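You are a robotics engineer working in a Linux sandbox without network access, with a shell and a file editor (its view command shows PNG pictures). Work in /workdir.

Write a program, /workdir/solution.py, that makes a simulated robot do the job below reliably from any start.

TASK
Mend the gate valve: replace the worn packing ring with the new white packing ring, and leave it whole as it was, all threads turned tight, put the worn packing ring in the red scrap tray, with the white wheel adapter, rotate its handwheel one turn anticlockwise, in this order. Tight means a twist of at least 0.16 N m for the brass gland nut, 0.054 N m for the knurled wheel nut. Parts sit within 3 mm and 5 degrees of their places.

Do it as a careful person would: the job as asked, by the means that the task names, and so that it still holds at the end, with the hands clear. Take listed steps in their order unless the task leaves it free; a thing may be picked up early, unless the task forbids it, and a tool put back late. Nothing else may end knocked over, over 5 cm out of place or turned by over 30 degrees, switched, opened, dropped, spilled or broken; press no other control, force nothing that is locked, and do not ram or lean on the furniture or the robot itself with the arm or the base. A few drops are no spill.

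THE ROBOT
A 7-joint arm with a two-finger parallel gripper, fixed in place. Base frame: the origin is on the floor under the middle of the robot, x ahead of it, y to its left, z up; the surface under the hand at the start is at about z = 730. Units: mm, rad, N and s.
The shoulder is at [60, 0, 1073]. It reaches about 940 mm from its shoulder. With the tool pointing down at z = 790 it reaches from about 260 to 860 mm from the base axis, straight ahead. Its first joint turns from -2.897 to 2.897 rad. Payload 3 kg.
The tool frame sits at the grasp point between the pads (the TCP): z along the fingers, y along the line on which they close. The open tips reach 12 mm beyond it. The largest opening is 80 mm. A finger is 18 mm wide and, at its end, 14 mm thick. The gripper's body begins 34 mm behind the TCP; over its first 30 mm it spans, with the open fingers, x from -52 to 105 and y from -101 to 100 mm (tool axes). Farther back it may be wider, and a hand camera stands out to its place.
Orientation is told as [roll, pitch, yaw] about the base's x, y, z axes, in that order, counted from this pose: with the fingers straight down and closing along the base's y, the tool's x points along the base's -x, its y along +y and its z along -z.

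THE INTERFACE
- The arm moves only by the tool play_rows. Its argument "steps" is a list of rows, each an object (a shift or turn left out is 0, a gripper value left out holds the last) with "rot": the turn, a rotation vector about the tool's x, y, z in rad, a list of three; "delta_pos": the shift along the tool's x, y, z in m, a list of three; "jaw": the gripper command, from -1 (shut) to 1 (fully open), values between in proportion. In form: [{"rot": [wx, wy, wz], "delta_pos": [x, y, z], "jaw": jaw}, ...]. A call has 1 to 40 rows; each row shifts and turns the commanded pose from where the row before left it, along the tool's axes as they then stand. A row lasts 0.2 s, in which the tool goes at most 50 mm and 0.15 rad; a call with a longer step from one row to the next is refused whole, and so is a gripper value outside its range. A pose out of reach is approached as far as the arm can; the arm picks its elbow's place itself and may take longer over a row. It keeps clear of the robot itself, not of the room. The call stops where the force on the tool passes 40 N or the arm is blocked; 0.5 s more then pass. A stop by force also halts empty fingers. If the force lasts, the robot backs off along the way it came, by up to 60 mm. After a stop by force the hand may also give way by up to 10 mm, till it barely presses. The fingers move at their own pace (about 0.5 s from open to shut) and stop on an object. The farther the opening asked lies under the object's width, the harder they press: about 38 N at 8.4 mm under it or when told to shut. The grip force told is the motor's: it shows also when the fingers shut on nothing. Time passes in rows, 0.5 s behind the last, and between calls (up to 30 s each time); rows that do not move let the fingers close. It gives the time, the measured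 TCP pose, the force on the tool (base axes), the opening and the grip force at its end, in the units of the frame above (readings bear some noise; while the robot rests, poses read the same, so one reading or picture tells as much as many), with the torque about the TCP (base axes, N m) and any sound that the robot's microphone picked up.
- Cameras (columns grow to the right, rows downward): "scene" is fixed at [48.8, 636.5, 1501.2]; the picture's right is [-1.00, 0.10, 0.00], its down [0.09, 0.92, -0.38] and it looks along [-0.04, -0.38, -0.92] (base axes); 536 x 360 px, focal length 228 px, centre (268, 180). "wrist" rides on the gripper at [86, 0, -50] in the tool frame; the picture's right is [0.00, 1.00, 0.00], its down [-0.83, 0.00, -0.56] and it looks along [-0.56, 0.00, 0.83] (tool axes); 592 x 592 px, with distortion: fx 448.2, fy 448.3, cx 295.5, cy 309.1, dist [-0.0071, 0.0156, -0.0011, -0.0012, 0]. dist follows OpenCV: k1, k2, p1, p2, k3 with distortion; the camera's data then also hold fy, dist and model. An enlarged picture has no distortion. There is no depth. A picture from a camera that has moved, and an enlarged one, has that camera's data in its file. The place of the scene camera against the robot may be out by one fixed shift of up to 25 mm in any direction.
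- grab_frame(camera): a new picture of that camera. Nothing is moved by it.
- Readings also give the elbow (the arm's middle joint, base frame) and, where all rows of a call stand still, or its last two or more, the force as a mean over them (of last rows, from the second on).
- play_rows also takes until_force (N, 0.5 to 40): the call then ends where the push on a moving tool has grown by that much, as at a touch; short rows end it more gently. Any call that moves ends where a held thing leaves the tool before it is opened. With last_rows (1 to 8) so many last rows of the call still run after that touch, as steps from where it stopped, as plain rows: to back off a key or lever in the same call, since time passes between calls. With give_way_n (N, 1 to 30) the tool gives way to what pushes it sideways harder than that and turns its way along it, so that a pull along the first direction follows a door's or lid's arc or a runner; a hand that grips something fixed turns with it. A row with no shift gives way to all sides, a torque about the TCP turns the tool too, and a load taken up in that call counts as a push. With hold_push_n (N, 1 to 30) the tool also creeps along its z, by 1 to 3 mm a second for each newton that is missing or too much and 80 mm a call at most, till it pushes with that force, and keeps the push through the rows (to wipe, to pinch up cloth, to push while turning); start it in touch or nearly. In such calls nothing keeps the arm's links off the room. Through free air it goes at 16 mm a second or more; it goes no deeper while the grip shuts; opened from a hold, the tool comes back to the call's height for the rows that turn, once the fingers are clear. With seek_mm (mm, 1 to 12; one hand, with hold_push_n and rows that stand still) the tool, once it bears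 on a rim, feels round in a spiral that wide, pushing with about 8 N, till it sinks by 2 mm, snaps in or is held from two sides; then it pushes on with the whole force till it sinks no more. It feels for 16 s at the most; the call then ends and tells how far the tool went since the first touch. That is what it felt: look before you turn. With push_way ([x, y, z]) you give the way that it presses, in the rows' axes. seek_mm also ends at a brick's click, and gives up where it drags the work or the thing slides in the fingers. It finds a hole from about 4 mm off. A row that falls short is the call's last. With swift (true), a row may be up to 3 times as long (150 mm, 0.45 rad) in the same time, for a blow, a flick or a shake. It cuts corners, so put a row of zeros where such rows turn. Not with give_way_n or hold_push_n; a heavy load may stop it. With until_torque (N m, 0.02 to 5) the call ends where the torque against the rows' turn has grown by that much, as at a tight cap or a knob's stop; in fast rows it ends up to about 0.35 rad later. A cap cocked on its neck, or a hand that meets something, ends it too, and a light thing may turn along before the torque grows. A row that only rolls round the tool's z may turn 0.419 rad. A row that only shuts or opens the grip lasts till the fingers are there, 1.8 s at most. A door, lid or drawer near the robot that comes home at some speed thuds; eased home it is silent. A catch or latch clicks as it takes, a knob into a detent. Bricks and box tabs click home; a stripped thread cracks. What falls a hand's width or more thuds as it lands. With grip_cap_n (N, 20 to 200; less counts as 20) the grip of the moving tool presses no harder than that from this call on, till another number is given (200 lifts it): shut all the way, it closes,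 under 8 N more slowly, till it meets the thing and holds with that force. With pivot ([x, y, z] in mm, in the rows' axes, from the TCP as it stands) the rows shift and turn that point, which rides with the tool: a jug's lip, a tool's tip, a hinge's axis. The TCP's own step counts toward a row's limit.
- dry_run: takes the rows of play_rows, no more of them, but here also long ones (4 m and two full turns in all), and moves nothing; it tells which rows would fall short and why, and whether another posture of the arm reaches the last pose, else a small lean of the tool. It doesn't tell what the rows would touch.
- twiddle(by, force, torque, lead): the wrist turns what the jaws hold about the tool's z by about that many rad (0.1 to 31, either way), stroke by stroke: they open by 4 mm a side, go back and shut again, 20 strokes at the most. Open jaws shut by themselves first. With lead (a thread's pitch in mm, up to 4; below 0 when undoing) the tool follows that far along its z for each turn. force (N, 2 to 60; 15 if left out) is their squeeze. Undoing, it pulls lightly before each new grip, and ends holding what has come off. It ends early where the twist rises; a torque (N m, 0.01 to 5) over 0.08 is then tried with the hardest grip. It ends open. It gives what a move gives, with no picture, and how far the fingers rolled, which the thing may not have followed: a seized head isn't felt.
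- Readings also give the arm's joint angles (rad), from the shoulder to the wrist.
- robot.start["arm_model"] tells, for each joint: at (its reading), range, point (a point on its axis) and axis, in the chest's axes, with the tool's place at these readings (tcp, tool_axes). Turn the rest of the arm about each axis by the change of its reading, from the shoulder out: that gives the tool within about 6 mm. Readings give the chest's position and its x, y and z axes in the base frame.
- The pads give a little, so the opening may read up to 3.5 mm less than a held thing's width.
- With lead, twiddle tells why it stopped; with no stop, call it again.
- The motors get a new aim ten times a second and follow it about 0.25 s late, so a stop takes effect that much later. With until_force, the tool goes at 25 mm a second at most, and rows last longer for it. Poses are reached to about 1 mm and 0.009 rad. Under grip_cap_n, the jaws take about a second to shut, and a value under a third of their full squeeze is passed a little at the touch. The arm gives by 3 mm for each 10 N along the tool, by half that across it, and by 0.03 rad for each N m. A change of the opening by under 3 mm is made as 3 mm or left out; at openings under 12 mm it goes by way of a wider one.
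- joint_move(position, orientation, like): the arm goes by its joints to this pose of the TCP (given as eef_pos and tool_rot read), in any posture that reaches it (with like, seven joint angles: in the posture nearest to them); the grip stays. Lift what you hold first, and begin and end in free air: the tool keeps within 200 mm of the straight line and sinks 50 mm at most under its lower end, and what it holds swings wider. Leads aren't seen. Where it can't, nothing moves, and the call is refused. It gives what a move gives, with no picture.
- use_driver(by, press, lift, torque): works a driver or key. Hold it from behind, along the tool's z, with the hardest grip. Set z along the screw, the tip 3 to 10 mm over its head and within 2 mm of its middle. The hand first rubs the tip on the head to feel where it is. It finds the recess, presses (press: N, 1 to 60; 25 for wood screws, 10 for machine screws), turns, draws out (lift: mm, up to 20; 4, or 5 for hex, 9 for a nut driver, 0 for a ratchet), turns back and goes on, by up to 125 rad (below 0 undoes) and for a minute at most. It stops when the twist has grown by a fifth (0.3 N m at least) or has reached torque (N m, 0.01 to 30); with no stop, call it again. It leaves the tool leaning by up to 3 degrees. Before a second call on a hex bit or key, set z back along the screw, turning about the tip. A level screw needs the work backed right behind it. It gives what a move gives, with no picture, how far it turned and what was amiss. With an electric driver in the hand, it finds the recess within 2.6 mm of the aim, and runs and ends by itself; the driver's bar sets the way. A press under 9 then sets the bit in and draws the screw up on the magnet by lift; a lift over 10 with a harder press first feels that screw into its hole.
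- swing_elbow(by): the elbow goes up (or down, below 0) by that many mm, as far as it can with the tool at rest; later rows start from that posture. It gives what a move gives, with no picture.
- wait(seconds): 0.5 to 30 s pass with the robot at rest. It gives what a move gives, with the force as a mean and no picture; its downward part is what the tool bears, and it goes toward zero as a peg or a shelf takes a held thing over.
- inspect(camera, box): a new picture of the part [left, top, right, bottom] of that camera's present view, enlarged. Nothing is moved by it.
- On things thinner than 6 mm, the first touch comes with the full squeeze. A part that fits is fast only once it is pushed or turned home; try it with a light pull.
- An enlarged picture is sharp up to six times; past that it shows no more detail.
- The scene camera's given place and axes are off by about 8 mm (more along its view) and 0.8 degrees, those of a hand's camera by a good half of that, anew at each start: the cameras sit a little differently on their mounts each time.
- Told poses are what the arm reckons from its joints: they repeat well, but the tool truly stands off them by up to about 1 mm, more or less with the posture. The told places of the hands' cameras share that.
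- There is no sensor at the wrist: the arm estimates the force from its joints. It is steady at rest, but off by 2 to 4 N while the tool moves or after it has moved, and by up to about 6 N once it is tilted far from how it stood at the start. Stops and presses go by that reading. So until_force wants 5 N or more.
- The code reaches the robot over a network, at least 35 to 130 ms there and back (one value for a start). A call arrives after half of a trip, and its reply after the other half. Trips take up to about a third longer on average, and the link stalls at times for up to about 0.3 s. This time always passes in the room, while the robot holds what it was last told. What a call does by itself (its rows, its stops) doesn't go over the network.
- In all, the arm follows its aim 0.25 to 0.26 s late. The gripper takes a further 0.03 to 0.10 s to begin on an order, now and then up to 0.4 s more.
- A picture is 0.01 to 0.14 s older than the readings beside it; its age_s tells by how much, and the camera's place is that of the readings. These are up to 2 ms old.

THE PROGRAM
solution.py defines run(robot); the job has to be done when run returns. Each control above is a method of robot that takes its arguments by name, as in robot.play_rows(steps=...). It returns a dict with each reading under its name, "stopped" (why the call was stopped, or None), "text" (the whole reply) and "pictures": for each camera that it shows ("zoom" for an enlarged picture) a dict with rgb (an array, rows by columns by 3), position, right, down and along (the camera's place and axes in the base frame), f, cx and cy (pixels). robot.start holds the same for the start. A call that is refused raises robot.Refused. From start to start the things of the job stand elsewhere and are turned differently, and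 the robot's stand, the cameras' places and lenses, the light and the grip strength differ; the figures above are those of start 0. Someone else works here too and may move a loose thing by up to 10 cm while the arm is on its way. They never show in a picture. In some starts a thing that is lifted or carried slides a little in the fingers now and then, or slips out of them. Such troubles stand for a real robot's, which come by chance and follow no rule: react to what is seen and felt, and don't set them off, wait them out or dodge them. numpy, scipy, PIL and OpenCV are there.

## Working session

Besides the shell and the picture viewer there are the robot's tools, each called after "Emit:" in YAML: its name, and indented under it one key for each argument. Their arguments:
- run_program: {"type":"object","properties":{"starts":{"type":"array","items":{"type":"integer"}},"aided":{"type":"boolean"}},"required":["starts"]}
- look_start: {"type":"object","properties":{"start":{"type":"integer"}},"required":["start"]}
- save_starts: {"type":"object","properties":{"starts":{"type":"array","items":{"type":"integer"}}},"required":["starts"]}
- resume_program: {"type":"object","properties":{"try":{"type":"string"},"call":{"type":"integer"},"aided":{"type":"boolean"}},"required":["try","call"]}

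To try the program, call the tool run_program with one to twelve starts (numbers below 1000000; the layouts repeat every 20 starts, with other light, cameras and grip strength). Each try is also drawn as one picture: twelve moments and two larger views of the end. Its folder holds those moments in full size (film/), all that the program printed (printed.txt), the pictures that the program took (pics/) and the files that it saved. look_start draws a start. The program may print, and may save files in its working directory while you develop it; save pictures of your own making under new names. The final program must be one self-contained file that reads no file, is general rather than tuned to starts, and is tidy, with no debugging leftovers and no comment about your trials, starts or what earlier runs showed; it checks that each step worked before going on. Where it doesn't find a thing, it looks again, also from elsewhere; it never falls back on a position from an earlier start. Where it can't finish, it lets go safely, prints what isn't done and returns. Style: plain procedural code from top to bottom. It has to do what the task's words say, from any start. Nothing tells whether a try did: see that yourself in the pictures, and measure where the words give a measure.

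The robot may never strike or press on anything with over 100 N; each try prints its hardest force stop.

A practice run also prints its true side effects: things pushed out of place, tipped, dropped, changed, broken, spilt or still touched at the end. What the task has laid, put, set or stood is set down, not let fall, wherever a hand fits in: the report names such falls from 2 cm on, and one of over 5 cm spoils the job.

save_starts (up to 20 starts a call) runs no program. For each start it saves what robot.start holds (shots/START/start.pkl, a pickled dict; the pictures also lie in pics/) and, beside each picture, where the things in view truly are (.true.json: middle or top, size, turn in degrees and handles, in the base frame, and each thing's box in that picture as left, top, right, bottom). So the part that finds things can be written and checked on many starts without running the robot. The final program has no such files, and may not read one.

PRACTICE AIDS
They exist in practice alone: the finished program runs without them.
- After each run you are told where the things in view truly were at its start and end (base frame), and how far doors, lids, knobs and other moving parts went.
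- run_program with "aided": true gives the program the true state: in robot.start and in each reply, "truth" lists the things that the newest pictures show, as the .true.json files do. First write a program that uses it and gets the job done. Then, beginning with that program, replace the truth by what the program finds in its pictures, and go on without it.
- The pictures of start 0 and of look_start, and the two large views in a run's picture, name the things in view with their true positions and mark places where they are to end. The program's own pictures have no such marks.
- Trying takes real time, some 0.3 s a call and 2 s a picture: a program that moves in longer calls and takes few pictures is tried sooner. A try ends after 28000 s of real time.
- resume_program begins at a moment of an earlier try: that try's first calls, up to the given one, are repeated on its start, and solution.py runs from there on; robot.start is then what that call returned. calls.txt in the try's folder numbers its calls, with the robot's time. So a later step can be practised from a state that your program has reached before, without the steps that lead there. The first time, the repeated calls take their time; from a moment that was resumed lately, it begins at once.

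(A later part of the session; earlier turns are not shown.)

View /workdir/tmp/a.png

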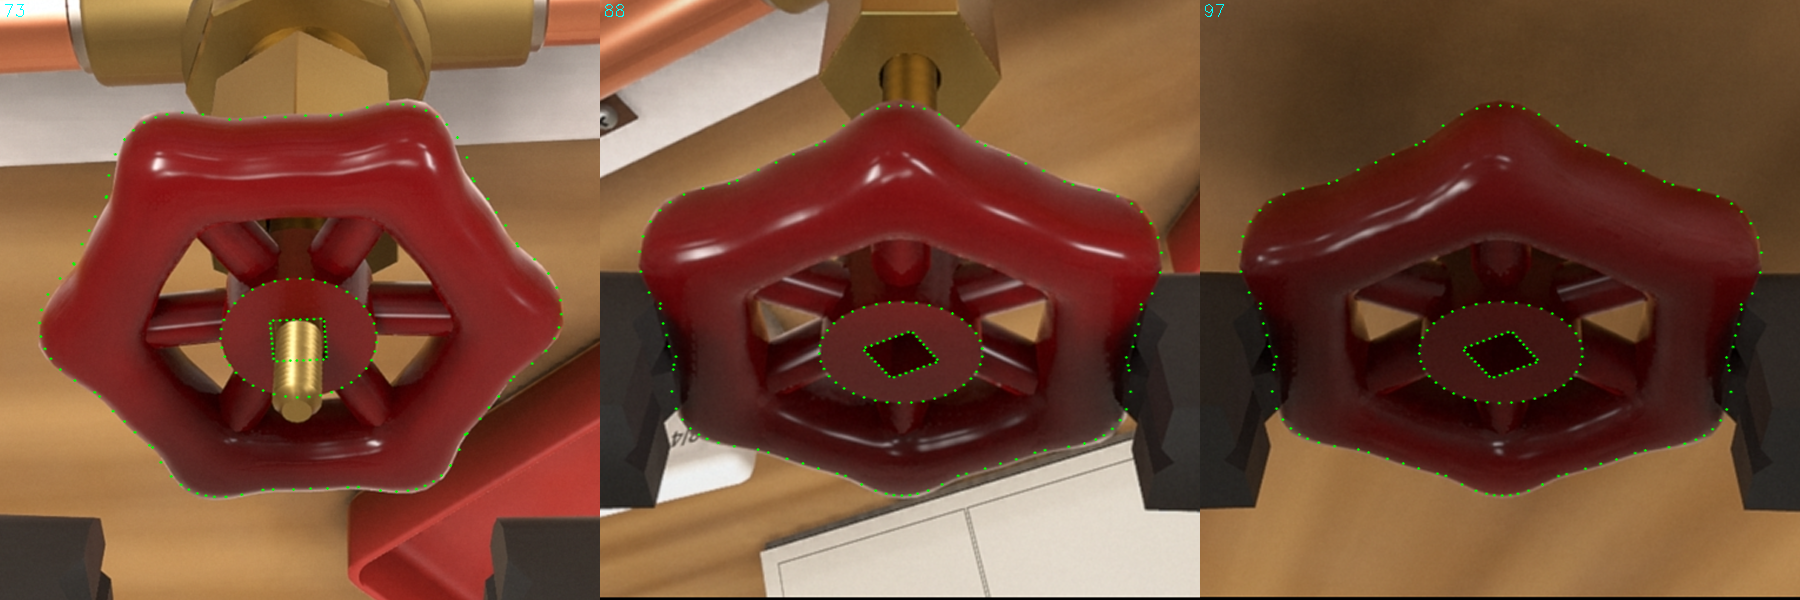

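```bash
cd /workdir && ls && wc -l src/* && cat src/10_head.py src/20_vision.py
```

```text
pics
runs
shots
solution.py
src
start0
tmp
   56 src/10_head.py
  292 src/20_vision.py
  169 src/30_arm.py
  303 src/40_look.py
  340 src/50_job.py
   72 src/90_dev.py
 1232 total
"""Repacks a gate valve, scraps the worn ring and opens the valve by one turn.

Units are mm, rad and N; places are in the robot's base frame. Things are found
by matching their edges in the pictures of the wrist camera.
"""
from itertools import product
from types import SimpleNamespace

import cv2
import numpy as np
from scipy.optimize import least_squares
from scipy.spatial.transform import Rotation

TAU = 2 * np.pi
UP = np.array([0.0, 0.0, 1.0])
FINGERS_DOWN = np.diag([-1.0, 1.0, -1.0])

BENCH = 730.0           # rough height of the bench top
STEM_TIP = 140.0        # heights over the bench top
TRAVEL = 172.0
OVERVIEW = 310.0
FINGER_TIP = 12.0       # along the tool from the TCP
PALM = -34.0
WRIST_RANGE = (-1.8, 3.35)   # the hand's yaw against the bearing of the arm
SURE = 0.5              # least score of a match
TRIES = 6


class Mishap(Exception):
    """A step went wrong and has to be tried again."""


def spin(angle):
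    return Rotation.from_euler("z", angle).as_matrix()


def heading(axes):
    return np.arctan2(-axes[0, 1], axes[1, 1])


def tilt(axes):
    return np.arccos(np.clip(axes[2, 2], -1, 1))


def wrap(angle, period=TAU):
    return (angle + period / 2) % period - period / 2


def apart(a, b):
    """Distance over the ground."""
    return np.linalg.norm(np.asarray(a)[..., :2] - np.asarray(b)[..., :2], axis=-1)


def box(low, high):
    return np.array(list(product(*zip(low, high))), float)


# ---------------------------------------------------------------- outlines
# An outline is an array of edge points in the thing's own frame (origin at the
# middle of its top, z up). Columns: place (3), tangent (3), the way it must face
# to be seen (3), and a bulge that moves it sideways in the picture (1), which
# gives the silhouette of a rod or tube round it.

def circle(radius, z, count, side=0):
    """side 0: seen from above; 1: seen from outside; -1: seen from inside."""
    a = (np.arange(count) + 0.5) / count * TAU
    c, s, o = np.cos(a), np.sin(a), np.zeros(count)
    facing = np.c_[side * c, side * s, o + (side == 0)]
    return np.c_[radius * c, radius * s, o + z, -s, c, o, facing, o]


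def line(a, b, count, facing=(0, 0, 1), bulge=0.0):
    a, b = np.array(a, float), np.array(b, float)
    k = (np.arange(count)[:, None] + 0.5) / count
    rest = np.r_[(b - a) / np.linalg.norm(b - a), facing, bulge]
    return np.c_[a + k * (b - a), np.tile(rest, (count, 1))]


def polygon(corners, z, count, outside=False):
    """Corners run anticlockwise; outside: each side is seen from outside only."""
    sides = []
    for a, b in zip(corners, np.roll(corners, -1, 0)):
        facing = (b[1] - a[1], a[0] - b[0], 0) if outside else (0, 0, 1)
        sides.append(line([*a, z], [*b, z], count, facing))
    return np.vstack(sides)


def regular(sides, across_flats):
    a = np.arange(sides) * TAU / sides
    return across_flats / 2 / np.cos(np.pi / sides) * np.c_[np.cos(a), np.sin(a)]


def rectangle(length, width):
    return np.array([[1, 1], [-1, 1], [-1, -1], [1, -1]]) * [length / 2, width / 2]


def ring_outline(outer, bore, height, bevel, bore_bevel):
    return np.vstack([circle(outer - bevel, 0, 40), circle(outer, -bevel, 40, 1),
                      circle(bore + bore_bevel, 0, 32), circle(bore, -bore_bevel, 32, -1),
                      circle(outer, bevel - height, 40, 1)])


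def gland_outline(flats=24.0, bevel=0.3, height=26.0, hole=4.5):
    corners = regular(6, flats)
    edges = [line([*c, -bevel], [*c, bevel - height], 8, (*c, 0)) for c in corners * 0.997]
    return np.vstack([polygon(regular(6, flats - 2 * bevel), 0, 10), polygon(corners, -bevel, 8, True),
                      polygon(corners, bevel - height, 8, True), *edges,
                      circle(hole + bevel, 0, 32), circle(hole, -bevel, 32, -1)])


def wheel_outline(waves=(20.7, 1.65, 0.66, 0.23), tube=5.42, z=-3.67, hub=8.47, square=5.7):
    """The six-lobed rim is a tube; the hub has a square hole."""
    a = np.linspace(0, TAU, 720, endpoint=False)
    radius = np.cos(6 * np.outer(a, range(4))) @ waves
    centre = np.c_[radius * np.cos(a), radius * np.sin(a), np.full(720, z)]
    tangent = np.roll(centre, -1, 0) - np.roll(centre, 1, 0)
    tangent /= np.linalg.norm(tangent, axis=1, keepdims=True)
    rim = np.c_[centre, tangent, np.tile([0, 0, 1, tube], (720, 1))]
    rim = rim[np.isin(np.arange(720) % 120, (0, 2, 4, 7, 12, 24, 36, 48, 60, 72, 84, 96, 108, 113, 116, 118))]
    return np.vstack([rim, circle(hub, 0, 40), polygon(rectangle(square, square), 0, 8)])


def adapter_outline():
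    """A disc with a rounded fin along x."""
    fin = [line([-28, 2.1 * s, -4.9], [28, 2.1 * s, -4.9], 20, (0, -s, 0.2), -4.9 * s) for s in (1, -1)]
    ends = [line([29.3 * s, -3, -4.9], [29.3 * s, 3, -4.9], 4, (-s, 0, 0.2), 4.9 * s) for s in (1, -1)]
    return np.vstack([circle(36, -44, 60), circle(36, -60, 40, 1), *fin, *ends])


def describe_things():
    """Sizes of the things. A gripper at a thing's yaw takes it the right way.

    symmetry: the turn after which it looks the same (0: it is round).
    hold: height of the TCP over its top in a grip; width: the opening then.
    seat: height of its top over the bench when it is on the valve;
    rest: how much higher it stands before it is screwed down.
    """
    def thing(name, outline, radius, height, **more):
        usual = dict(symmetry=0, grain=0.13, colour=None, squeeze=200, lean=0, rest=0, lead=0,
                     at=None, axes=np.eye(3), mounted=False)
        return SimpleNamespace(name=name, outline=outline, radius=radius, height=height, **{**usual, **more})

    nut = np.vstack([circle(8.28, 0, 48), circle(3.26, 0, 32), circle(2.7, -0.58, 32, -1)])
    ring = ring_outline(7.66, 4.24, 7.91, 0.56, 0.75)
    collar = ring_outline(7.69, 4.23, 6.96, 0.42, 0.75)
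    return dict(
        nut=thing("wheel nut", nut, 9, 14, hold=3, width=16.7, seat=143, rest=3,
                  lead=1.0, pinch=20, torque=0.09),
        wheel=thing("handwheel", wheel_outline(), 29, 9, hold=4.3, width=49, seat=129,
                    symmetry=TAU / 6, grain=0.3, colour="red"),
        gland=thing("gland nut", gland_outline(), 14, 26, hold=2.5, width=23.4, seat=107, rest=4,
                    symmetry=TAU / 6, lead=1.5, pinch=30, torque=0.25),
        collar=thing("gland ring", collar, 8, 7, hold=6.5, width=14.6, seat=103, squeeze=20),
        worn=thing("worn packing ring", ring, 8, 8, hold=5.8, width=14.3, seat=96, squeeze=20, lean=0.6),
        new=thing("new packing ring", ring, 8, 8, hold=6.0, width=14.3, seat=96, squeeze=20),
        adapter=thing("wheel adapter", adapter_outline(), 36, 60, hold=-12, width=13.7, seat=178,
                      symmetry=TAU / 2, grain=0.35, colour="pale"),
        tray=thing("scrap tray", polygon(rectangle(106, 85), 0, 24), 70, 26,
                   symmetry=TAU / 2, grain=0.8, colour="red"),
        plate=thing("base plate", polygon(rectangle(410, 90), 0, 40), 210, 12, symmetry=TAU / 2, grain=1.5))


# ---------------------------------------------------------------- matching

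def project(view, points):
    q = (np.asarray(points, float) - view["at"]) @ view["axes"]
    return q[..., :2] / q[..., 2:] * view["f"] + view["centre"]


def on_plane(view, pixels, z):
    d = (np.asarray(pixels, float) - view["centre"]) / view["f"]
    ray = np.concatenate([d, np.ones_like(d[..., :1])], -1) @ view["axes"].T
    return view["at"] + ray * (z - view["at"][2]) / ray[..., 2:]


def hide(view, points):
    """Leaves out of the view whatever lies behind the hull of these points."""
    points = points[(points - view["at"]) @ view["axes"][:, 2] > 10]
    if len(points):
        cv2.fillConvexPoly(view["shown"], cv2.convexHull(project(view, points).astype(np.int32)), 0)


def placed(origin, axes, steps):
    """Poses from steps (shift, then turn, both in the given axes)."""
    turns = Rotation.from_euler("zyx", steps[..., :2:-1]).as_matrix()
    return origin + steps[..., :3] @ axes.T, axes @ turns


def draw(view, outline, origins, axes):
    """Pixels, picture normals and visibility of an outline at many poses."""
    kind = np.float32 if len(origins) > 1 else np.float64
    turn = (view["axes"].T @ axes).astype(kind).transpose(1, 0, 2)
    shift = ((origins - view["at"]) @ view["axes"]).astype(kind).T
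    o = outline.T.astype(kind)
    q, t, facing = turn @ o[:3] + shift[..., None], turn @ o[3:6], turn @ o[6:9]
    normal = np.array([q[1] * t[2] - t[1] * q[2], t[0] * q[2] - q[0] * t[2]])
    normal /= np.hypot(*normal) + 1e-9
    pixels = q[:2] / q[2]
    if o[9].any():
        slant = np.sqrt(1 + (pixels * normal).sum(0) ** 2)
        pixels += normal * slant * o[9] / q[2]
    pixels = pixels * kind(view["f"]) + view["centre"].astype(kind)[:, None, None]
    return pixels, normal, (facing * q).sum(0) < 0


def edge_field(view, blur):
    """Per pixel: the edge's direction (as a doubled angle) whatever its contrast, and 1 if hidden."""
    smooth = cv2.GaussianBlur(16 * np.sqrt(view["rgb"].astype(np.float32) + 10), (0, 0), blur)
    gx = cv2.Sobel(smooth, cv2.CV_32F, 1, 0) * blur / 8
    gy = cv2.Sobel(smooth, cv2.CV_32F, 0, 1) * blur / 8
    xx, yy, xy = (gx * gx).mean(2), (gy * gy).mean(2), (gx * gy).mean(2)
    shown = view["shown"] / (xx + yy + 1.5)
    return np.dstack([(xx - yy) * shown, 2 * xy * shown, 1 - view["shown"]]).astype(np.float32)


def agreement(view, field, outline, origins, axes):
    scores = []
    for i in range(0, len(origins), 4000):
        (u, v), (nx, ny), seen = draw(view, outline, origins[i:i + 4000], axes[i:i + 4000])
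        e = cv2.remap(field, u.astype(np.float32), v.astype(np.float32), cv2.INTER_LINEAR)
        along = e[..., 0] * (nx * nx - ny * ny) + e[..., 1] * 2 * nx * ny
        scores.append((along * seen).sum(1) / ((seen * (1 - e[..., 2])).sum(1) + 1))
    return np.concatenate(scores)


def edge_points(view, outline, origin, axes, reach):
    """The strongest edge within reach (pixels) of each visible outline point."""
    pixels, normal, seen = draw(view, outline, origin[None], axes[None])
    pixels, normal = pixels[:, 0].T, normal[:, 0].T
    smooth = cv2.GaussianBlur(view["rgb"].astype(np.float32), (0, 0), 0.9)
    offsets = np.arange(-reach - 0.5, reach + 0.51, 0.25)
    probe = pixels[:, None] + offsets[:, None] * normal[:, None]
    tangent = normal[:, None, ::-1] * [1, -1]
    profile = sum(cv2.remap(smooth, (probe + k * tangent).astype(np.float32), None, cv2.INTER_CUBIC)
                  for k in (-1.5, 0, 1.5)) / 3
    slope = np.linalg.norm(profile[:, 4:] - profile[:, :-4], axis=2)
    peak = slope.argmax(1)
    good = seen[0] & (peak > 0) & (peak < slope.shape[1] - 1) & (slope.max(1) > 1.5)
    good &= cv2.remap(view["shown"], probe.astype(np.float32), None, cv2.INTER_NEAREST).all(1)
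    return (pixels + offsets[peak + 2, None] * normal)[good], good


def misses(view, outline, origin, axes, points):
    """How far (pixels) the drawn outline runs from the edge points found for it."""
    pixels, normal, _ = draw(view, outline, origin[None], axes[None])
    return ((pixels[:, 0].T - points) * normal[:, 0].T).sum(1)


def match(view, outline, origin, span, axes=np.eye(3), grain=0.13):
    """Finds an outline within +-span (3 shifts, 3 turns) of a pose.

    grain is the size (mm) of the finest detail to be matched. Returns the
    origin, the axes and a score from about 0 (nothing) to 1 (every edge seen).
    """
    origin, span = np.array(origin, float), np.array(span, float)
    scale = view["f"] / abs((origin - view["at"]) @ view["axes"][:, 2])
    size = np.linalg.norm(outline[:, :2], axis=1).max()
    lever = np.array([1, 1, 1, size, size, size])
    grain = max(grain, 0.9 / scale)
    coarse = max(3 * grain, 0.45)
    cells = np.maximum(1, span * lever / coarse / [1, 1, 2, 3, 3, 1.5]).prod()
    random = np.random.default_rng(0)
    steps = random.uniform(-1, 1, (int(np.clip(8 * cells, 3000, 120000)), 6)) * span
    for blur in np.geomspace(coarse, grain, 5):
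        field = edge_field(view, max(0.9, blur * scale))
        for _ in range(2):
            scores = agreement(view, field, outline, *placed(origin, axes, steps))
            best = steps[np.argsort(-scores)[:150]]
            jitter = random.normal(size=(3000, 6)) * blur / lever * random.choice([0.5, 1.5], (3000, 1))
            slide = (origin - view["at"]) @ axes
            slide *= 8 * blur / np.linalg.norm(slide) * (span[2] > 0)
            jitter[:, :3] += random.normal(size=(3000, 1)) * slide
            steps = np.vstack([best, np.clip(np.repeat(best, 20, 0) + jitter, -span, span)])
    step, free = best[0], span > 0

    def pose(values):
        step[free] = values
        return placed(origin, axes, step)

    for reach in (2.2, 1.6):
        points, good = edge_points(view, outline, *pose(step[free]), max(1.5, reach * grain * scale))
        if good.sum() < 15:
            break
        before = step[free].copy()
        fit = least_squares(
            lambda x: np.r_[misses(view, outline[good], *pose(before + x / lever[free]), points), 0.2 * x],
            np.zeros(free.sum()), loss="cauchy", f_scale=0.6)
        pose(before + fit.x / lever[free])
    found, turned = pose(step[free])
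    return found, turned, float(agreement(view, field, outline, found[None], turned[None])[0])


def tints(view):
    """Logarithms of red to green and of green to blue, per pixel."""
    level = np.log(cv2.GaussianBlur(view["rgb"].astype(np.float32), (0, 0), 1.5) + 6)
    return level[..., :2] - level[..., 1:]


def coloured(view, colour):
    red, yellow = np.moveaxis(tints(view) - view["white"], 2, 0)
    if colour == "red":
        return (red > 0.55) & (yellow < 0.35)
    if colour == "blue":
        return (red < -0.2) & (yellow < -0.2)
    if colour == "pale":
        return abs(red + yellow) < 0.25
    return (red > 0.08) & (red < 0.5) & (yellow < 0.65) & (red + yellow > 0.25)


def sample(view, image, points):
    """An image of the view at these points in space; 0 outside of it."""
    pixels = project(view, points)
    pixels[(points - view["at"]) @ view["axes"][:, 2] < 10] = -1
    column, row = np.round(pixels).astype(int).T
    inside = (column >= 0) & (row >= 0) & (column < image.shape[1]) & (row < image.shape[0])
    return np.where(inside, image[row * inside, column * inside], 0)


def lattice(centre, reach, pitch):
    line_up = np.arange(-reach, reach + 1e-6, pitch)
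    x, y = np.meshgrid(line_up, line_up)
    return centre + np.c_[x.ravel(), y.ravel(), np.zeros(x.size)]


def proposals(view, thing, centre, reach, colour, avoid):
    """The likeliest poses of a thing, level with centre, away from the places to avoid."""
    scale = view["f"] / np.linalg.norm(centre - view["at"])
    blur = max(0.5, thing.radius / 20, 0.9 / scale)
    places = lattice(centre, reach, 1.4 * blur)
    share = np.ones(view["rgb"].shape[:2], np.float32)
    if colour:
        share = cv2.blur(coloured(view, colour).astype(np.float32), (int(40 * scale) + 1,) * 2)
    places = places[sample(view, share, places) > 0.25]
    for other in avoid:
        places = places[apart(places, other.at) > other.radius]
    if not len(places):
        return []
    field = edge_field(view, blur * scale)
    turns = spin(np.arange(0, thing.symmetry + 1e-6, 2.5 * blur / thing.radius)[:, None])
    scores = np.array([agreement(view, field, thing.outline[::2], places, np.tile(turn, (len(places), 1, 1)))
                       for turn in turns])
    found = []
    while len(found) < 3 and scores.max() > 0.3:
        turn, place = np.unravel_index(scores.argmax(), scores.shape)
        found.append((places[place], turns[turn]))
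        scores[:, apart(places, places[place]) < thing.radius] = 0
    return found
```

```bash
cd /workdir && cat src/30_arm.py src/40_look.py
```

```text
# ---------------------------------------------------------------- the arm

def hand(yaw, lean=0.0):
    """Tool axes with the fingers down; a lean raises the camera's side."""
    return Rotation.from_euler("yz", [lean, yaw]).as_matrix() @ FINGERS_DOWN


def bearing(job, at):
    return np.arctan2(at[1] - job.shoulder[1], at[0] - job.shoulder[0])


def wrist_turn(job, at, yaw):
    middle = np.mean(WRIST_RANGE)
    return wrap(yaw - bearing(job, at) - middle) + middle


def yaws_for(job, at, thing):
    """The yaws at which the hand can take a thing there, the easiest first."""
    if thing.symmetry:
        yaws = heading(thing.axes) + thing.symmetry * np.arange(round(TAU / thing.symmetry))
    else:
        yaws = bearing(job, at) + np.arange(24) * TAU / 24
    yaws = [yaw for yaw in yaws if WRIST_RANGE[0] < wrist_turn(job, at, yaw) < WRIST_RANGE[1]]
    return sorted(yaws, key=lambda yaw: abs(wrist_turn(job, at, yaw)))


def over(job, at, height):
    return np.array([at[0], at[1], job.bench + height])


def within_reach(job, at):
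    out = np.r_[at[:2] - job.shoulder[:2], 0]
    return at + out * (np.clip(np.linalg.norm(out), 330, 730) / np.linalg.norm(out) - 1)


def note(job, reading, own_motion=False):
    job.reading = reading
    job.at = np.array(reading["eef_pos"], float)
    job.axes = Rotation.from_euler("xyz", reading["tool_rot"]).as_matrix() @ FINGERS_DOWN
    if own_motion or reading["stopped"]:
        job.aim, job.aim_axes = job.at, job.axes
    return reading["stopped"]


def step_between(at, axes, to, to_axes):
    return {"delta_pos": ((to - at) @ axes / 1000).tolist(),
            "rot": Rotation.from_matrix(axes.T @ to_axes).as_rotvec().tolist()}


def follow(job, poses, **options):
    """Goes through the poses, one to a row. Returns why it stopped short, or None."""
    poses = [(job.aim, job.aim_axes), *poses]
    rows = [step_between(*a, *b) for a, b in zip(poses, poses[1:])]
    job.aim, job.aim_axes = poses[-1]
    for first in range(0, len(rows), 40):
        stop = note(job, job.robot.play_rows(steps=rows[first:first + 40], **options))
        if stop:
            break
    check_hold(job)
    return stop


def path_to(job, to, axes, pace):
    """A straight path on which the wrist turns the way that its range allows."""
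    at, start = job.aim, job.aim_axes
    swing = wrap(heading(axes) - heading(start))
    if abs(swing) > 0.05:
        joint = job.reading["joint angles"][6]
        now = wrap(heading(start) - bearing(job, at) + joint) - joint
        swing = wrist_turn(job, to, heading(axes)) - now + wrap(bearing(job, to) - bearing(job, at))
    rest = Rotation.from_matrix((spin(swing) @ start).T @ axes).as_rotvec()
    count = int(max(np.linalg.norm(to - at) / pace, (abs(swing) + np.linalg.norm(rest)) / 0.14)) + 1
    return [(at + k * (to - at), spin(k * swing) @ start @ Rotation.from_rotvec(k * rest).as_matrix())
            for k in np.arange(1, count + 1) / count]


def go(job, to, axes=None, pace=40):
    """Moves through free air; pace is in mm for each row."""
    stop = follow(job, path_to(job, to, job.aim_axes if axes is None else axes, pace))
    if stop:
        raise Mishap(f"the arm was stopped: {stop}")


def feel_down(job, z, pace, force=8):
    """Lowers the hand to a height; tells whether it touched something before."""
    to = np.r_[job.aim[:2], z]
    return z < job.aim[2] and bool(follow(job, path_to(job, to, job.aim_axes, pace), until_force=force))


def rise(job, height):
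    """Goes straight up to a height over the bench, gently at first."""
    if job.aim[2] < job.bench + height - 1:
        go(job, over(job, job.aim, min(height, job.aim[2] - job.bench + 20)), pace=6)
    if job.aim[2] < job.bench + height - 1:
        go(job, over(job, job.aim, height), pace=25)


def travel(job, to, axes):
    """Goes up, across and down, so as to pass over the valve."""
    hanging = job.held.height + job.held.hold - FINGER_TIP if job.held else 0
    height = TRAVEL + max(0, hanging - 15)
    if apart(job.aim, to) > 15:
        rise(job, height)
        across = over(job, to, max(height, to[2] - job.bench))
        go(job, across, axes, pace=30 if job.held else 45)
        raise_elbow(job)
    if np.linalg.norm(to - job.aim) > 0.01 or not np.allclose(axes, job.aim_axes):
        go(job, to, axes, pace=25)


def raise_elbow(job):
    """Long turns of the wrist make the elbow wander sideways; this brings it back."""
    if abs((job.reading["elbow"] - job.shoulder) @ spin(bearing(job, job.at))[:, 1]) > 70:
        note(job, job.robot.swing_elbow(by=300), own_motion=True)
        check_hold(job)


def settle(job):
    """Takes out what is left between the aim and the measured pose."""
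    for _ in range(4):
        row = step_between(job.at, job.axes, job.aim, job.aim_axes)
        shift, turn = np.linalg.norm(row["delta_pos"]) * 1000, np.linalg.norm(row["rot"])
        if shift < 0.3 and turn < 0.008:
            return
        if shift > 8 or turn > 0.08:
            job.aim, job.aim_axes = job.at, job.axes
            raise Mishap("the arm does not reach its aim")
        if turn < 0.008:
            del row["rot"]
        stop = note(job, job.robot.play_rows(steps=[row]))
        check_hold(job)
        if stop:
            raise Mishap(f"the arm was stopped: {stop}")


def open_to(job, width):
    job.held = None
    if abs(job.reading["width"] - width) > 3:
        note(job, job.robot.play_rows(steps=[{"jaw": min(1.0, width / 40 - 1)}]))


def grip(job, thing):
    note(job, job.robot.play_rows(steps=[{"jaw": -1.0}], grip_cap_n=thing.squeeze))
    if abs(job.reading["width"] - thing.width) > 3.5:
        open_to(job, thing.width + 20)
        raise Mishap(f"the grip on the {thing.name} missed")
    job.held = thing
    remember_hold(job)


def remember_hold(job):
    job.hold = (job.held.at - job.at) @ job.axes, job.axes.T @ job.held.axes


def check_hold(job):
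    """Keeps track of the held thing, and notices when it has left the fingers."""
    thing = job.held
    if thing is None:
        return
    thing.at, thing.axes = job.at + job.axes @ job.hold[0], job.axes @ job.hold[1]
    if job.reading["stopped"]:
        note(job, job.robot.wait(seconds=0.8))
    if job.reading["width"] < thing.width - 5:
        job.held = None
        thing.at, thing.axes = over(job, thing.at, thing.height), spin(heading(thing.axes))
        thing.mounted = apart(thing.at, job.valve) < 10
        raise Mishap(f"the {thing.name} slipped out of the fingers")


# ---------------------------------------------------------------- looking

def picture_axes(picture):
    return Rotation.from_matrix(np.c_[picture["right"], picture["down"], picture["along"]]).as_matrix()


def camera(job, told_axes, picture):
    """The camera's pose, corrected for how it sits on its mount."""
    return dict(at=job.at + told_axes @ job.mount[:3], told_axes=told_axes,
                axes=told_axes @ Rotation.from_rotvec(job.mount[3:]).as_matrix(),
                f=picture["f"], centre=np.array([picture["cx"], picture["cy"]]), white=job.white)


def look(job, points=None):
    """A view from the wrist camera, enlarged round the points if there are any."""
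    if points is None:
        picture = job.robot.grab_frame(camera="wrist")["pictures"]["wrist"]
    else:
        pixels = project(camera(job, job.axes @ job.lens_axes, job.lens), points)
        frame = np.array(job.lens["rgb"].shape[1::-1])
        side = int(np.clip(np.ptp(pixels, axis=0).max(), frame.min() / 6, frame.min()))
        left, top = np.clip((pixels.min(0) + pixels.max(0) - side) / 2, 0, frame - side).astype(int).tolist()
        picture = job.robot.inspect(camera="wrist", box=[left, top, left + side, top + side])["pictures"]["zoom"]
    rgb = np.ascontiguousarray(picture["rgb"])
    if picture.get("dist") is not None:
        ideal = np.array([[picture["f"], 0, picture["cx"]], [0, picture["f"], picture["cy"]], [0, 0, 1]])
        real = ideal.copy()
        real[1, 1] = picture["fy"]
        maps = cv2.initUndistortRectifyMap(real, np.array(picture["dist"], float), None, ideal,
                                           rgb.shape[1::-1], cv2.CV_32FC1)
        rgb = cv2.remap(rgb, *maps, cv2.INTER_CUBIC, borderMode=cv2.BORDER_REPLICATE)
    return dict(camera(job, picture_axes(picture), picture), rgb=rgb, shown=np.ones(rgb.shape[:2], np.uint8))


def sight(job, thing, at, axes, shift, lean=0.0, turn=0.1):
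    """Looks for a thing near a pose; if it is there, notes its pose and returns the view."""
    side, up = thing.radius + shift[0] + 1, shift[2] + 1
    view = look(job, at + box((-side, -side, -thing.height - up), (side, side, up)))
    if thing.mounted and at[2] < job.bench + STEM_TIP:
        girth = circle(2.4 if thing is job.wheel else 4.2, 0, 24)[:, :3]
        hide(view, np.vstack([at + girth, over(job, at, STEM_TIP) + 0.7 * girth]))
    span = [*shift, lean, lean, turn if thing.symmetry else 0]
    found, turned, score = match(view, thing.outline, at, span, axes, thing.grain)
    if score < SURE:
        return None
    if thing is job.wheel:
        twins = turned @ spin(np.array([[0], [TAU / 6], [-TAU / 6]]))
        field = edge_field(view, thing.grain * view["f"] / np.linalg.norm(found - view["at"]))
        turned = twins[agreement(view, field, thing.outline, np.tile(found, (3, 1)), twins).argmax()]
    thing.at, thing.axes = found, turned
    return view


def sight_on_bench(job, thing, at, axes, shift, turn=0.1):
    view = sight(job, thing, at, axes, shift, turn=turn)
    if view and (abs(thing.at[2] - job.bench - thing.height) < 2.5 or thing.radius > 30):
        thing.at = on_plane(view, project(view, thing.at), job.bench + thing.height)
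    return view


def sight_on_stem(job, thing):
    """Tells whether a part is on the stem, in its place or higher, and notes its pose."""
    seat = over(job, job.valve, thing.seat)
    spare = (STEM_TIP + thing.height - thing.seat) / 2
    for turn in (0.0, 1.2, -1.2):
        travel(job, over(job, job.valve, TRAVEL), hand(bearing(job, job.valve) + turn))
        axes = spin(heading(thing.axes))
        if (sight(job, thing, seat + UP * thing.rest / 2, axes, (1.5, 1.5, 3 + thing.rest / 2), turn=TAU / 11)
                or sight(job, thing, seat + UP * spare, axes, (2.5, 2.5, spare), 0.25, TAU / 11)):
            return True
    return False


def sight_in_hand(job):
    thing = job.held
    if not (sight(job, thing, thing.at, thing.axes, (3, 3, 3), 0.12, 0.06)
            or sight(job, thing, thing.at, thing.axes, (8, 8, 8), 0.6, 0.3)):
        raise Mishap(f"the {thing.name} is not seen in the fingers")
    remember_hold(job)


def loose_things(job):
    things = (job.nut, job.wheel, job.gland, job.collar, job.worn, job.new, job.adapter, job.tray)
    return [t for t in things if t.at is not None and not t.mounted and t is not job.held]


def pick_out(job, thing, view, centre, reach, colour):
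    """Finds a thing in a wide view and confirms it in an enlarged one."""
    others = [t for t in loose_things(job) if t is not thing and t is not job.tray]
    others.append(SimpleNamespace(at=job.valve, radius=20))
    for at, axes in proposals(view, thing, centre, reach, colour, others):
        if sight_on_bench(job, thing, at, axes, (14, 14, 12), turn=0.25):
            if all(apart(thing.at, other.at) > other.radius for other in others):
                return True
    return False


def search(job, thing):
    """Looks for a thing round its last known place, then over the whole bench."""
    last = over(job, thing.at, thing.height + 6)
    open_to(job, 80)
    centres = [(last, 0.0), (last, 1.5), (last, -1.5)]
    centres += [(last + 200 * spin(k * TAU / 6)[0], 0.0) for k in range(6)]
    for centre, turn in centres:
        yaw = bearing(job, centre) + turn
        travel(job, within_reach(job, over(job, centre - 45 * spin(yaw)[:, 0], OVERVIEW - 15)), hand(yaw))
        reach = 105 + thing.radius
        view = look(job, centre + box((-reach, -reach, 0), (reach, reach, 0)))
        if pick_out(job, thing, view, centre, reach + 30, thing.colour):
            thing.mounted = False
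            return
    raise Mishap(f"the {thing.name} is nowhere to be seen")


# ---------------------------------------------------------------- getting to know the place

def find_valve(job):
    """Sweeps the bench for the red handwheel with its nut on top."""
    start = bearing(job, job.at)
    for radius, swing in product((400, 560), (0, 0.55, -0.55, 1.1, -1.1, 1.65, -1.65)):
        yaw = np.clip(start + swing, -1.9, 1.9)
        travel(job, over(job, job.shoulder + radius * spin(yaw)[:, 0], OVERVIEW + 20), hand(yaw))
        view = look(job)
        centre = over(job, job.at + 80 * spin(yaw)[:, 0], job.wheel.seat)
        for at, axes in proposals(view, job.wheel, centre, 220, "red", []):
            if sight(job, job.wheel, at, axes, (14, 14, 16), turn=0.3):
                job.valve = job.wheel.at
                travel(job, over(job, job.valve, 240), hand(bearing(job, job.valve)))
                if sight(job, job.nut, over(job, job.valve, job.nut.seat), np.eye(3), (14, 14, 10)):
                    return
    raise Mishap("the valve is nowhere to be seen")


def solve_mount(job, sightings, told_mount):
    """Fits the camera's mount and the place of the nut to all sightings of the nut."""
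    def errors(x):
        rows = []
        for at, told_axes, seen in sightings:
            axes = told_axes @ Rotation.from_rotvec(x[3:6] / 100).as_matrix()
            q = (x[6:9] - at - told_axes @ x[:3]) @ axes
            rows.append([*(q[:2] * seen[2] / q[2] - seen[:2]), 0.2 * (q[2] - seen[2] * (1 + x[9] / 100))])
        return np.array(rows)

    def with_priors(x):
        return np.r_[errors(x).ravel(), (x[:3] - told_mount[:3]) / 35, x[3:6] / 8,
                     (x[8] - BENCH - job.nut.seat) / 6, x[9] / 3]

    guess = np.r_[job.mount[:3], job.mount[3:] * 100, job.nut.at, 0]
    x = least_squares(with_priors, guess, loss="soft_l1", f_scale=0.3).x
    job.mount, job.nut.at = np.r_[x[:3], x[3:6] / 100], x[6:9]
    return np.median(np.linalg.norm(errors(x), axis=1))


def calibrate(job):
    """Views the wheel nut from all sides: that gives the stem's axis and the camera's mount."""
    sightings, told_mount, error = [], job.mount.copy(), np.inf
    stations = [(0, 100, 0, 0), (1.5, 30, 0, 0), (3.0, 100, 35, 0), (3.0, 28, 0, 0), (1.5, 60, -30, 0),
                (0, 50, 0, 0.35), (0, 45, 25, -0.3), (-1.5, 28, 0, 0), (-1.5, 120, -40, 0), (0, 28, 0, 0)]
    for turn, height, aside, lean in stations:
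        yaw = bearing(job, job.nut.at) + turn
        go(job, job.nut.at + spin(yaw) @ [0, aside, height], hand(yaw, lean))
        guess, doubt = job.nut.at, 14 if len(sightings) < 3 else 5
        view = sight(job, job.nut, guess, np.eye(3), (doubt, doubt, 0.7 * doubt))
        if view:
            sightings.append((job.at, view["told_axes"], (job.nut.at - view["at"]) @ view["axes"]))
            error = solve_mount(job, sightings, told_mount)
    if len(sightings) < 7 or error > 0.45:
        job.mount = told_mount
        raise Mishap("the views of the valve do not agree")
    job.valve, job.bench = job.nut.at, job.nut.at[2] - job.nut.seat
    for part in (job.nut, job.wheel, job.gland, job.collar, job.worn):
        part.at, part.mounted = over(job, job.valve, part.seat), True


def find_plate(job):
    """The base plate gives the run of the pipe and the camera's idea of white."""
    plate = job.plate
    travel(job, over(job, job.valve, OVERVIEW), hand(bearing(job, job.valve)))
    view = look(job)
    plate.at = over(job, job.valve, plate.height)
    across = spin(bearing(job, job.valve) - TAU / 4)
    _, plate.axes, score = match(view, plate.outline, plate.at, [0, 0, 0, 0, 0, TAU / 4], across, plate.grain)
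    if score < 0.3:
        raise Mishap("the base plate is not seen")
    patches = plate.at + np.array(list(product(range(-150, 151, 6), (-36, -30, 30, 36), [0]))) @ plate.axes.T
    patches = patches[sample(view, view["rgb"].max(2), patches) > 0]
    job.white = np.array([np.median(sample(view, tint, patches)) for tint in np.moveaxis(tints(view), 2, 0)])


def survey(job):
    """Finds the loose things and maps the bare bench and what else stands on it."""
    open_to(job, 80)
    wanted = [(job.adapter, "pale", 60), (job.tray, "red", 26), (job.new, "blue", 22)]
    wanted = [entry for entry in wanted if not entry[0].mounted]
    stations = [(0, -70, 0), (260, -70, 0), (-260, -70, 0), (480, -40, 0), (-450, -40, 0),
                (150, 120, 3.0), (-150, 120, 3.0), (0, 60, 1.5), (0, 60, -1.5)]
    views = []
    for along, across, turn in stations:
        if len(views) >= 3 and not wanted:
            break
        at = within_reach(job, over(job, job.valve + job.plate.axes @ [along, across, 0], OVERVIEW))
        yaw = bearing(job, at) + turn if turn else heading(job.plate.axes) + TAU / 4
        travel(job, at, hand(yaw))
        view = look(job)
        for side in (1, -1):
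            hide(view, job.at + box((-14, 35 * side, PALM - 30), (14, 80 * side, 15)) @ job.axes.T)
        views.append(view)
        middle = at + 100 * spin(yaw)[:, 0]
        wanted = [(thing, colour, top) for thing, colour, top in wanted
                  if not pick_out(job, thing, view, over(job, middle, top), 240, colour)]
    for thing, _, _ in wanted:
        if thing.at is None:
            raise Mishap(f"the {thing.name} is nowhere to be seen")
    map_bench(job, views)


def map_bench(job, views):
    """Marks how far each place is from anything but wood, and lists the unknown obstacles."""
    cells = lattice(over(job, job.valve, 0), 640, 5)
    wood, other = np.zeros((2, len(cells)), bool)
    for view in views:
        for points in [*(bulk(job, thing, 10) for thing in loose_things(job)), *fixtures(job, 10)]:
            hide(view, np.vstack([points, points * [1, 1, 0] + UP * job.bench]))
        bare = coloured(view, "wood")
        wood |= sample(view, view["shown"] & bare, cells) > 0
        other |= sample(view, view["shown"] & ~bare, cells) > 0
    side = round(len(cells) ** 0.5)
    wood = cv2.medianBlur(wood.reshape(side, side).astype(np.uint8), 3)
    other = cv2.morphologyEx(other.reshape(side, side) & (1 - wood), cv2.MORPH_OPEN, np.ones((3, 3)))
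    rim = cells[(other > cv2.erode(other, np.ones((3, 3)))).ravel()]
    towards = rim[:, None] + np.linspace(0, 1, 60)[:, None] * (job.shoulder - rim[:, None])
    column, row = np.moveaxis(np.clip(np.round((towards - cells[0])[..., :2] / 5), 0, side - 1).astype(int), 2, 0)
    on_bench = wood[row, column].sum(1) > 3
    job.strangers = rim[on_bench] + UP * 300
    job.cells, job.elbow_room = cells, 5 * cv2.distanceTransform(wood, cv2.DIST_L2, 5).ravel()


# ---------------------------------------------------------------- room for the hand

def bulk(job, thing, margin=0.0):
    """Points round the top of a loose thing."""
    if thing is job.tray:
        edge = polygon(rectangle(110 + 2 * margin, 90 + 2 * margin), 0, 12)
    elif thing is job.new and thing.at[2] > job.bench + 15:
        edge = circle(thing.radius + 4 * margin, 0, 24)
    else:
        edge = circle(thing.radius + margin, 0, 24)
    return thing.at + edge[:, :3] @ spin(heading(thing.axes)).T


def fixtures(job, margin=0.0):
    """Points round the tops of the base plate, the pipe and the valve."""
    edges = [polygon(rectangle(410 + 2 * margin, 90 + 2 * margin), 12, 40),
             polygon(rectangle(410 + 2 * margin, 32 + 2 * margin), 54, 40),
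             polygon(rectangle(80 + 2 * margin, 44 + 2 * margin), 82, 8),
             circle(30 + margin, 146, 24)]
    return [over(job, job.valve, 0) + edge[:, :3] @ job.plate.axes.T for edge in edges]


def obstacles(job, but):
    return np.vstack([job.strangers, *fixtures(job), *(bulk(job, t) for t in loose_things(job) if t is not but)])


def clearance(points, at, yaw, opening, lean=0.0):
    """The least gap over the ground between the lowered hand and what reaches up to it."""
    local = (points - at) @ spin(yaw)
    half = opening / 2 + 18
    members = [box((-10, -half, PALM), (10, half, FINGER_TIP)), box((-52, -101, -64), (40, 101, PALM)),
               box((40, -28, -64), (106, 28, PALM)), box((-60, -60, -230), (60, 60, -64))]
    gaps = []
    for corners in members:
        corners = corners @ hand(0, lean).T
        low, high = corners.min(0), corners.max(0)
        near = local[local[:, 2] > low[2] - 4, :2]
        outside = np.maximum(low[:2] - near, near - high[:2])
        gap = np.linalg.norm(np.maximum(outside, 0), axis=1) + np.minimum(outside.max(1), 0)
        gaps.append(gap.min(initial=100))
    return min(gaps)


def best_grip(job, thing, places, opening, points):
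    """Of the places for the TCP and the yaws that suit a thing, the first with room enough."""
    options = [(at, yaw) for at in places for yaw in yaws_for(job, at, thing)]
    return max(options, key=lambda option: min(clearance(points, *option, opening), 18))


def parking_place(job, thing, lean):
    """The nearest patch of bare bench where the hand has room, and a yaw for the hand."""
    points = obstacles(job, thing)
    radius = apart(job.cells, job.shoulder)
    good = (job.elbow_room > thing.radius + 42) & (radius > 390) & (radius < (620 if lean else 700))
    for other in loose_things(job):
        good &= apart(job.cells, other.at) > other.radius + thing.radius + 55
    good &= np.arange(len(good)) % 3 == 0
    places = job.cells[good][np.argsort(apart(job.cells[good], job.valve))]
    for room, turns in ((25, (0, 0.5, -0.5)), (15, (0, 0.4, -0.4, 0.8, -0.8, 1.3, -1.3))):
        for place, turn in product(places[:1500], turns):
            yaw = bearing(job, place) + turn
            if clearance(points, place + UP * (thing.height + thing.hold), yaw, thing.width + 20, lean) > room:
                return place, yaw
    raise Mishap(f"there is no room to set the {thing.name} down")
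```

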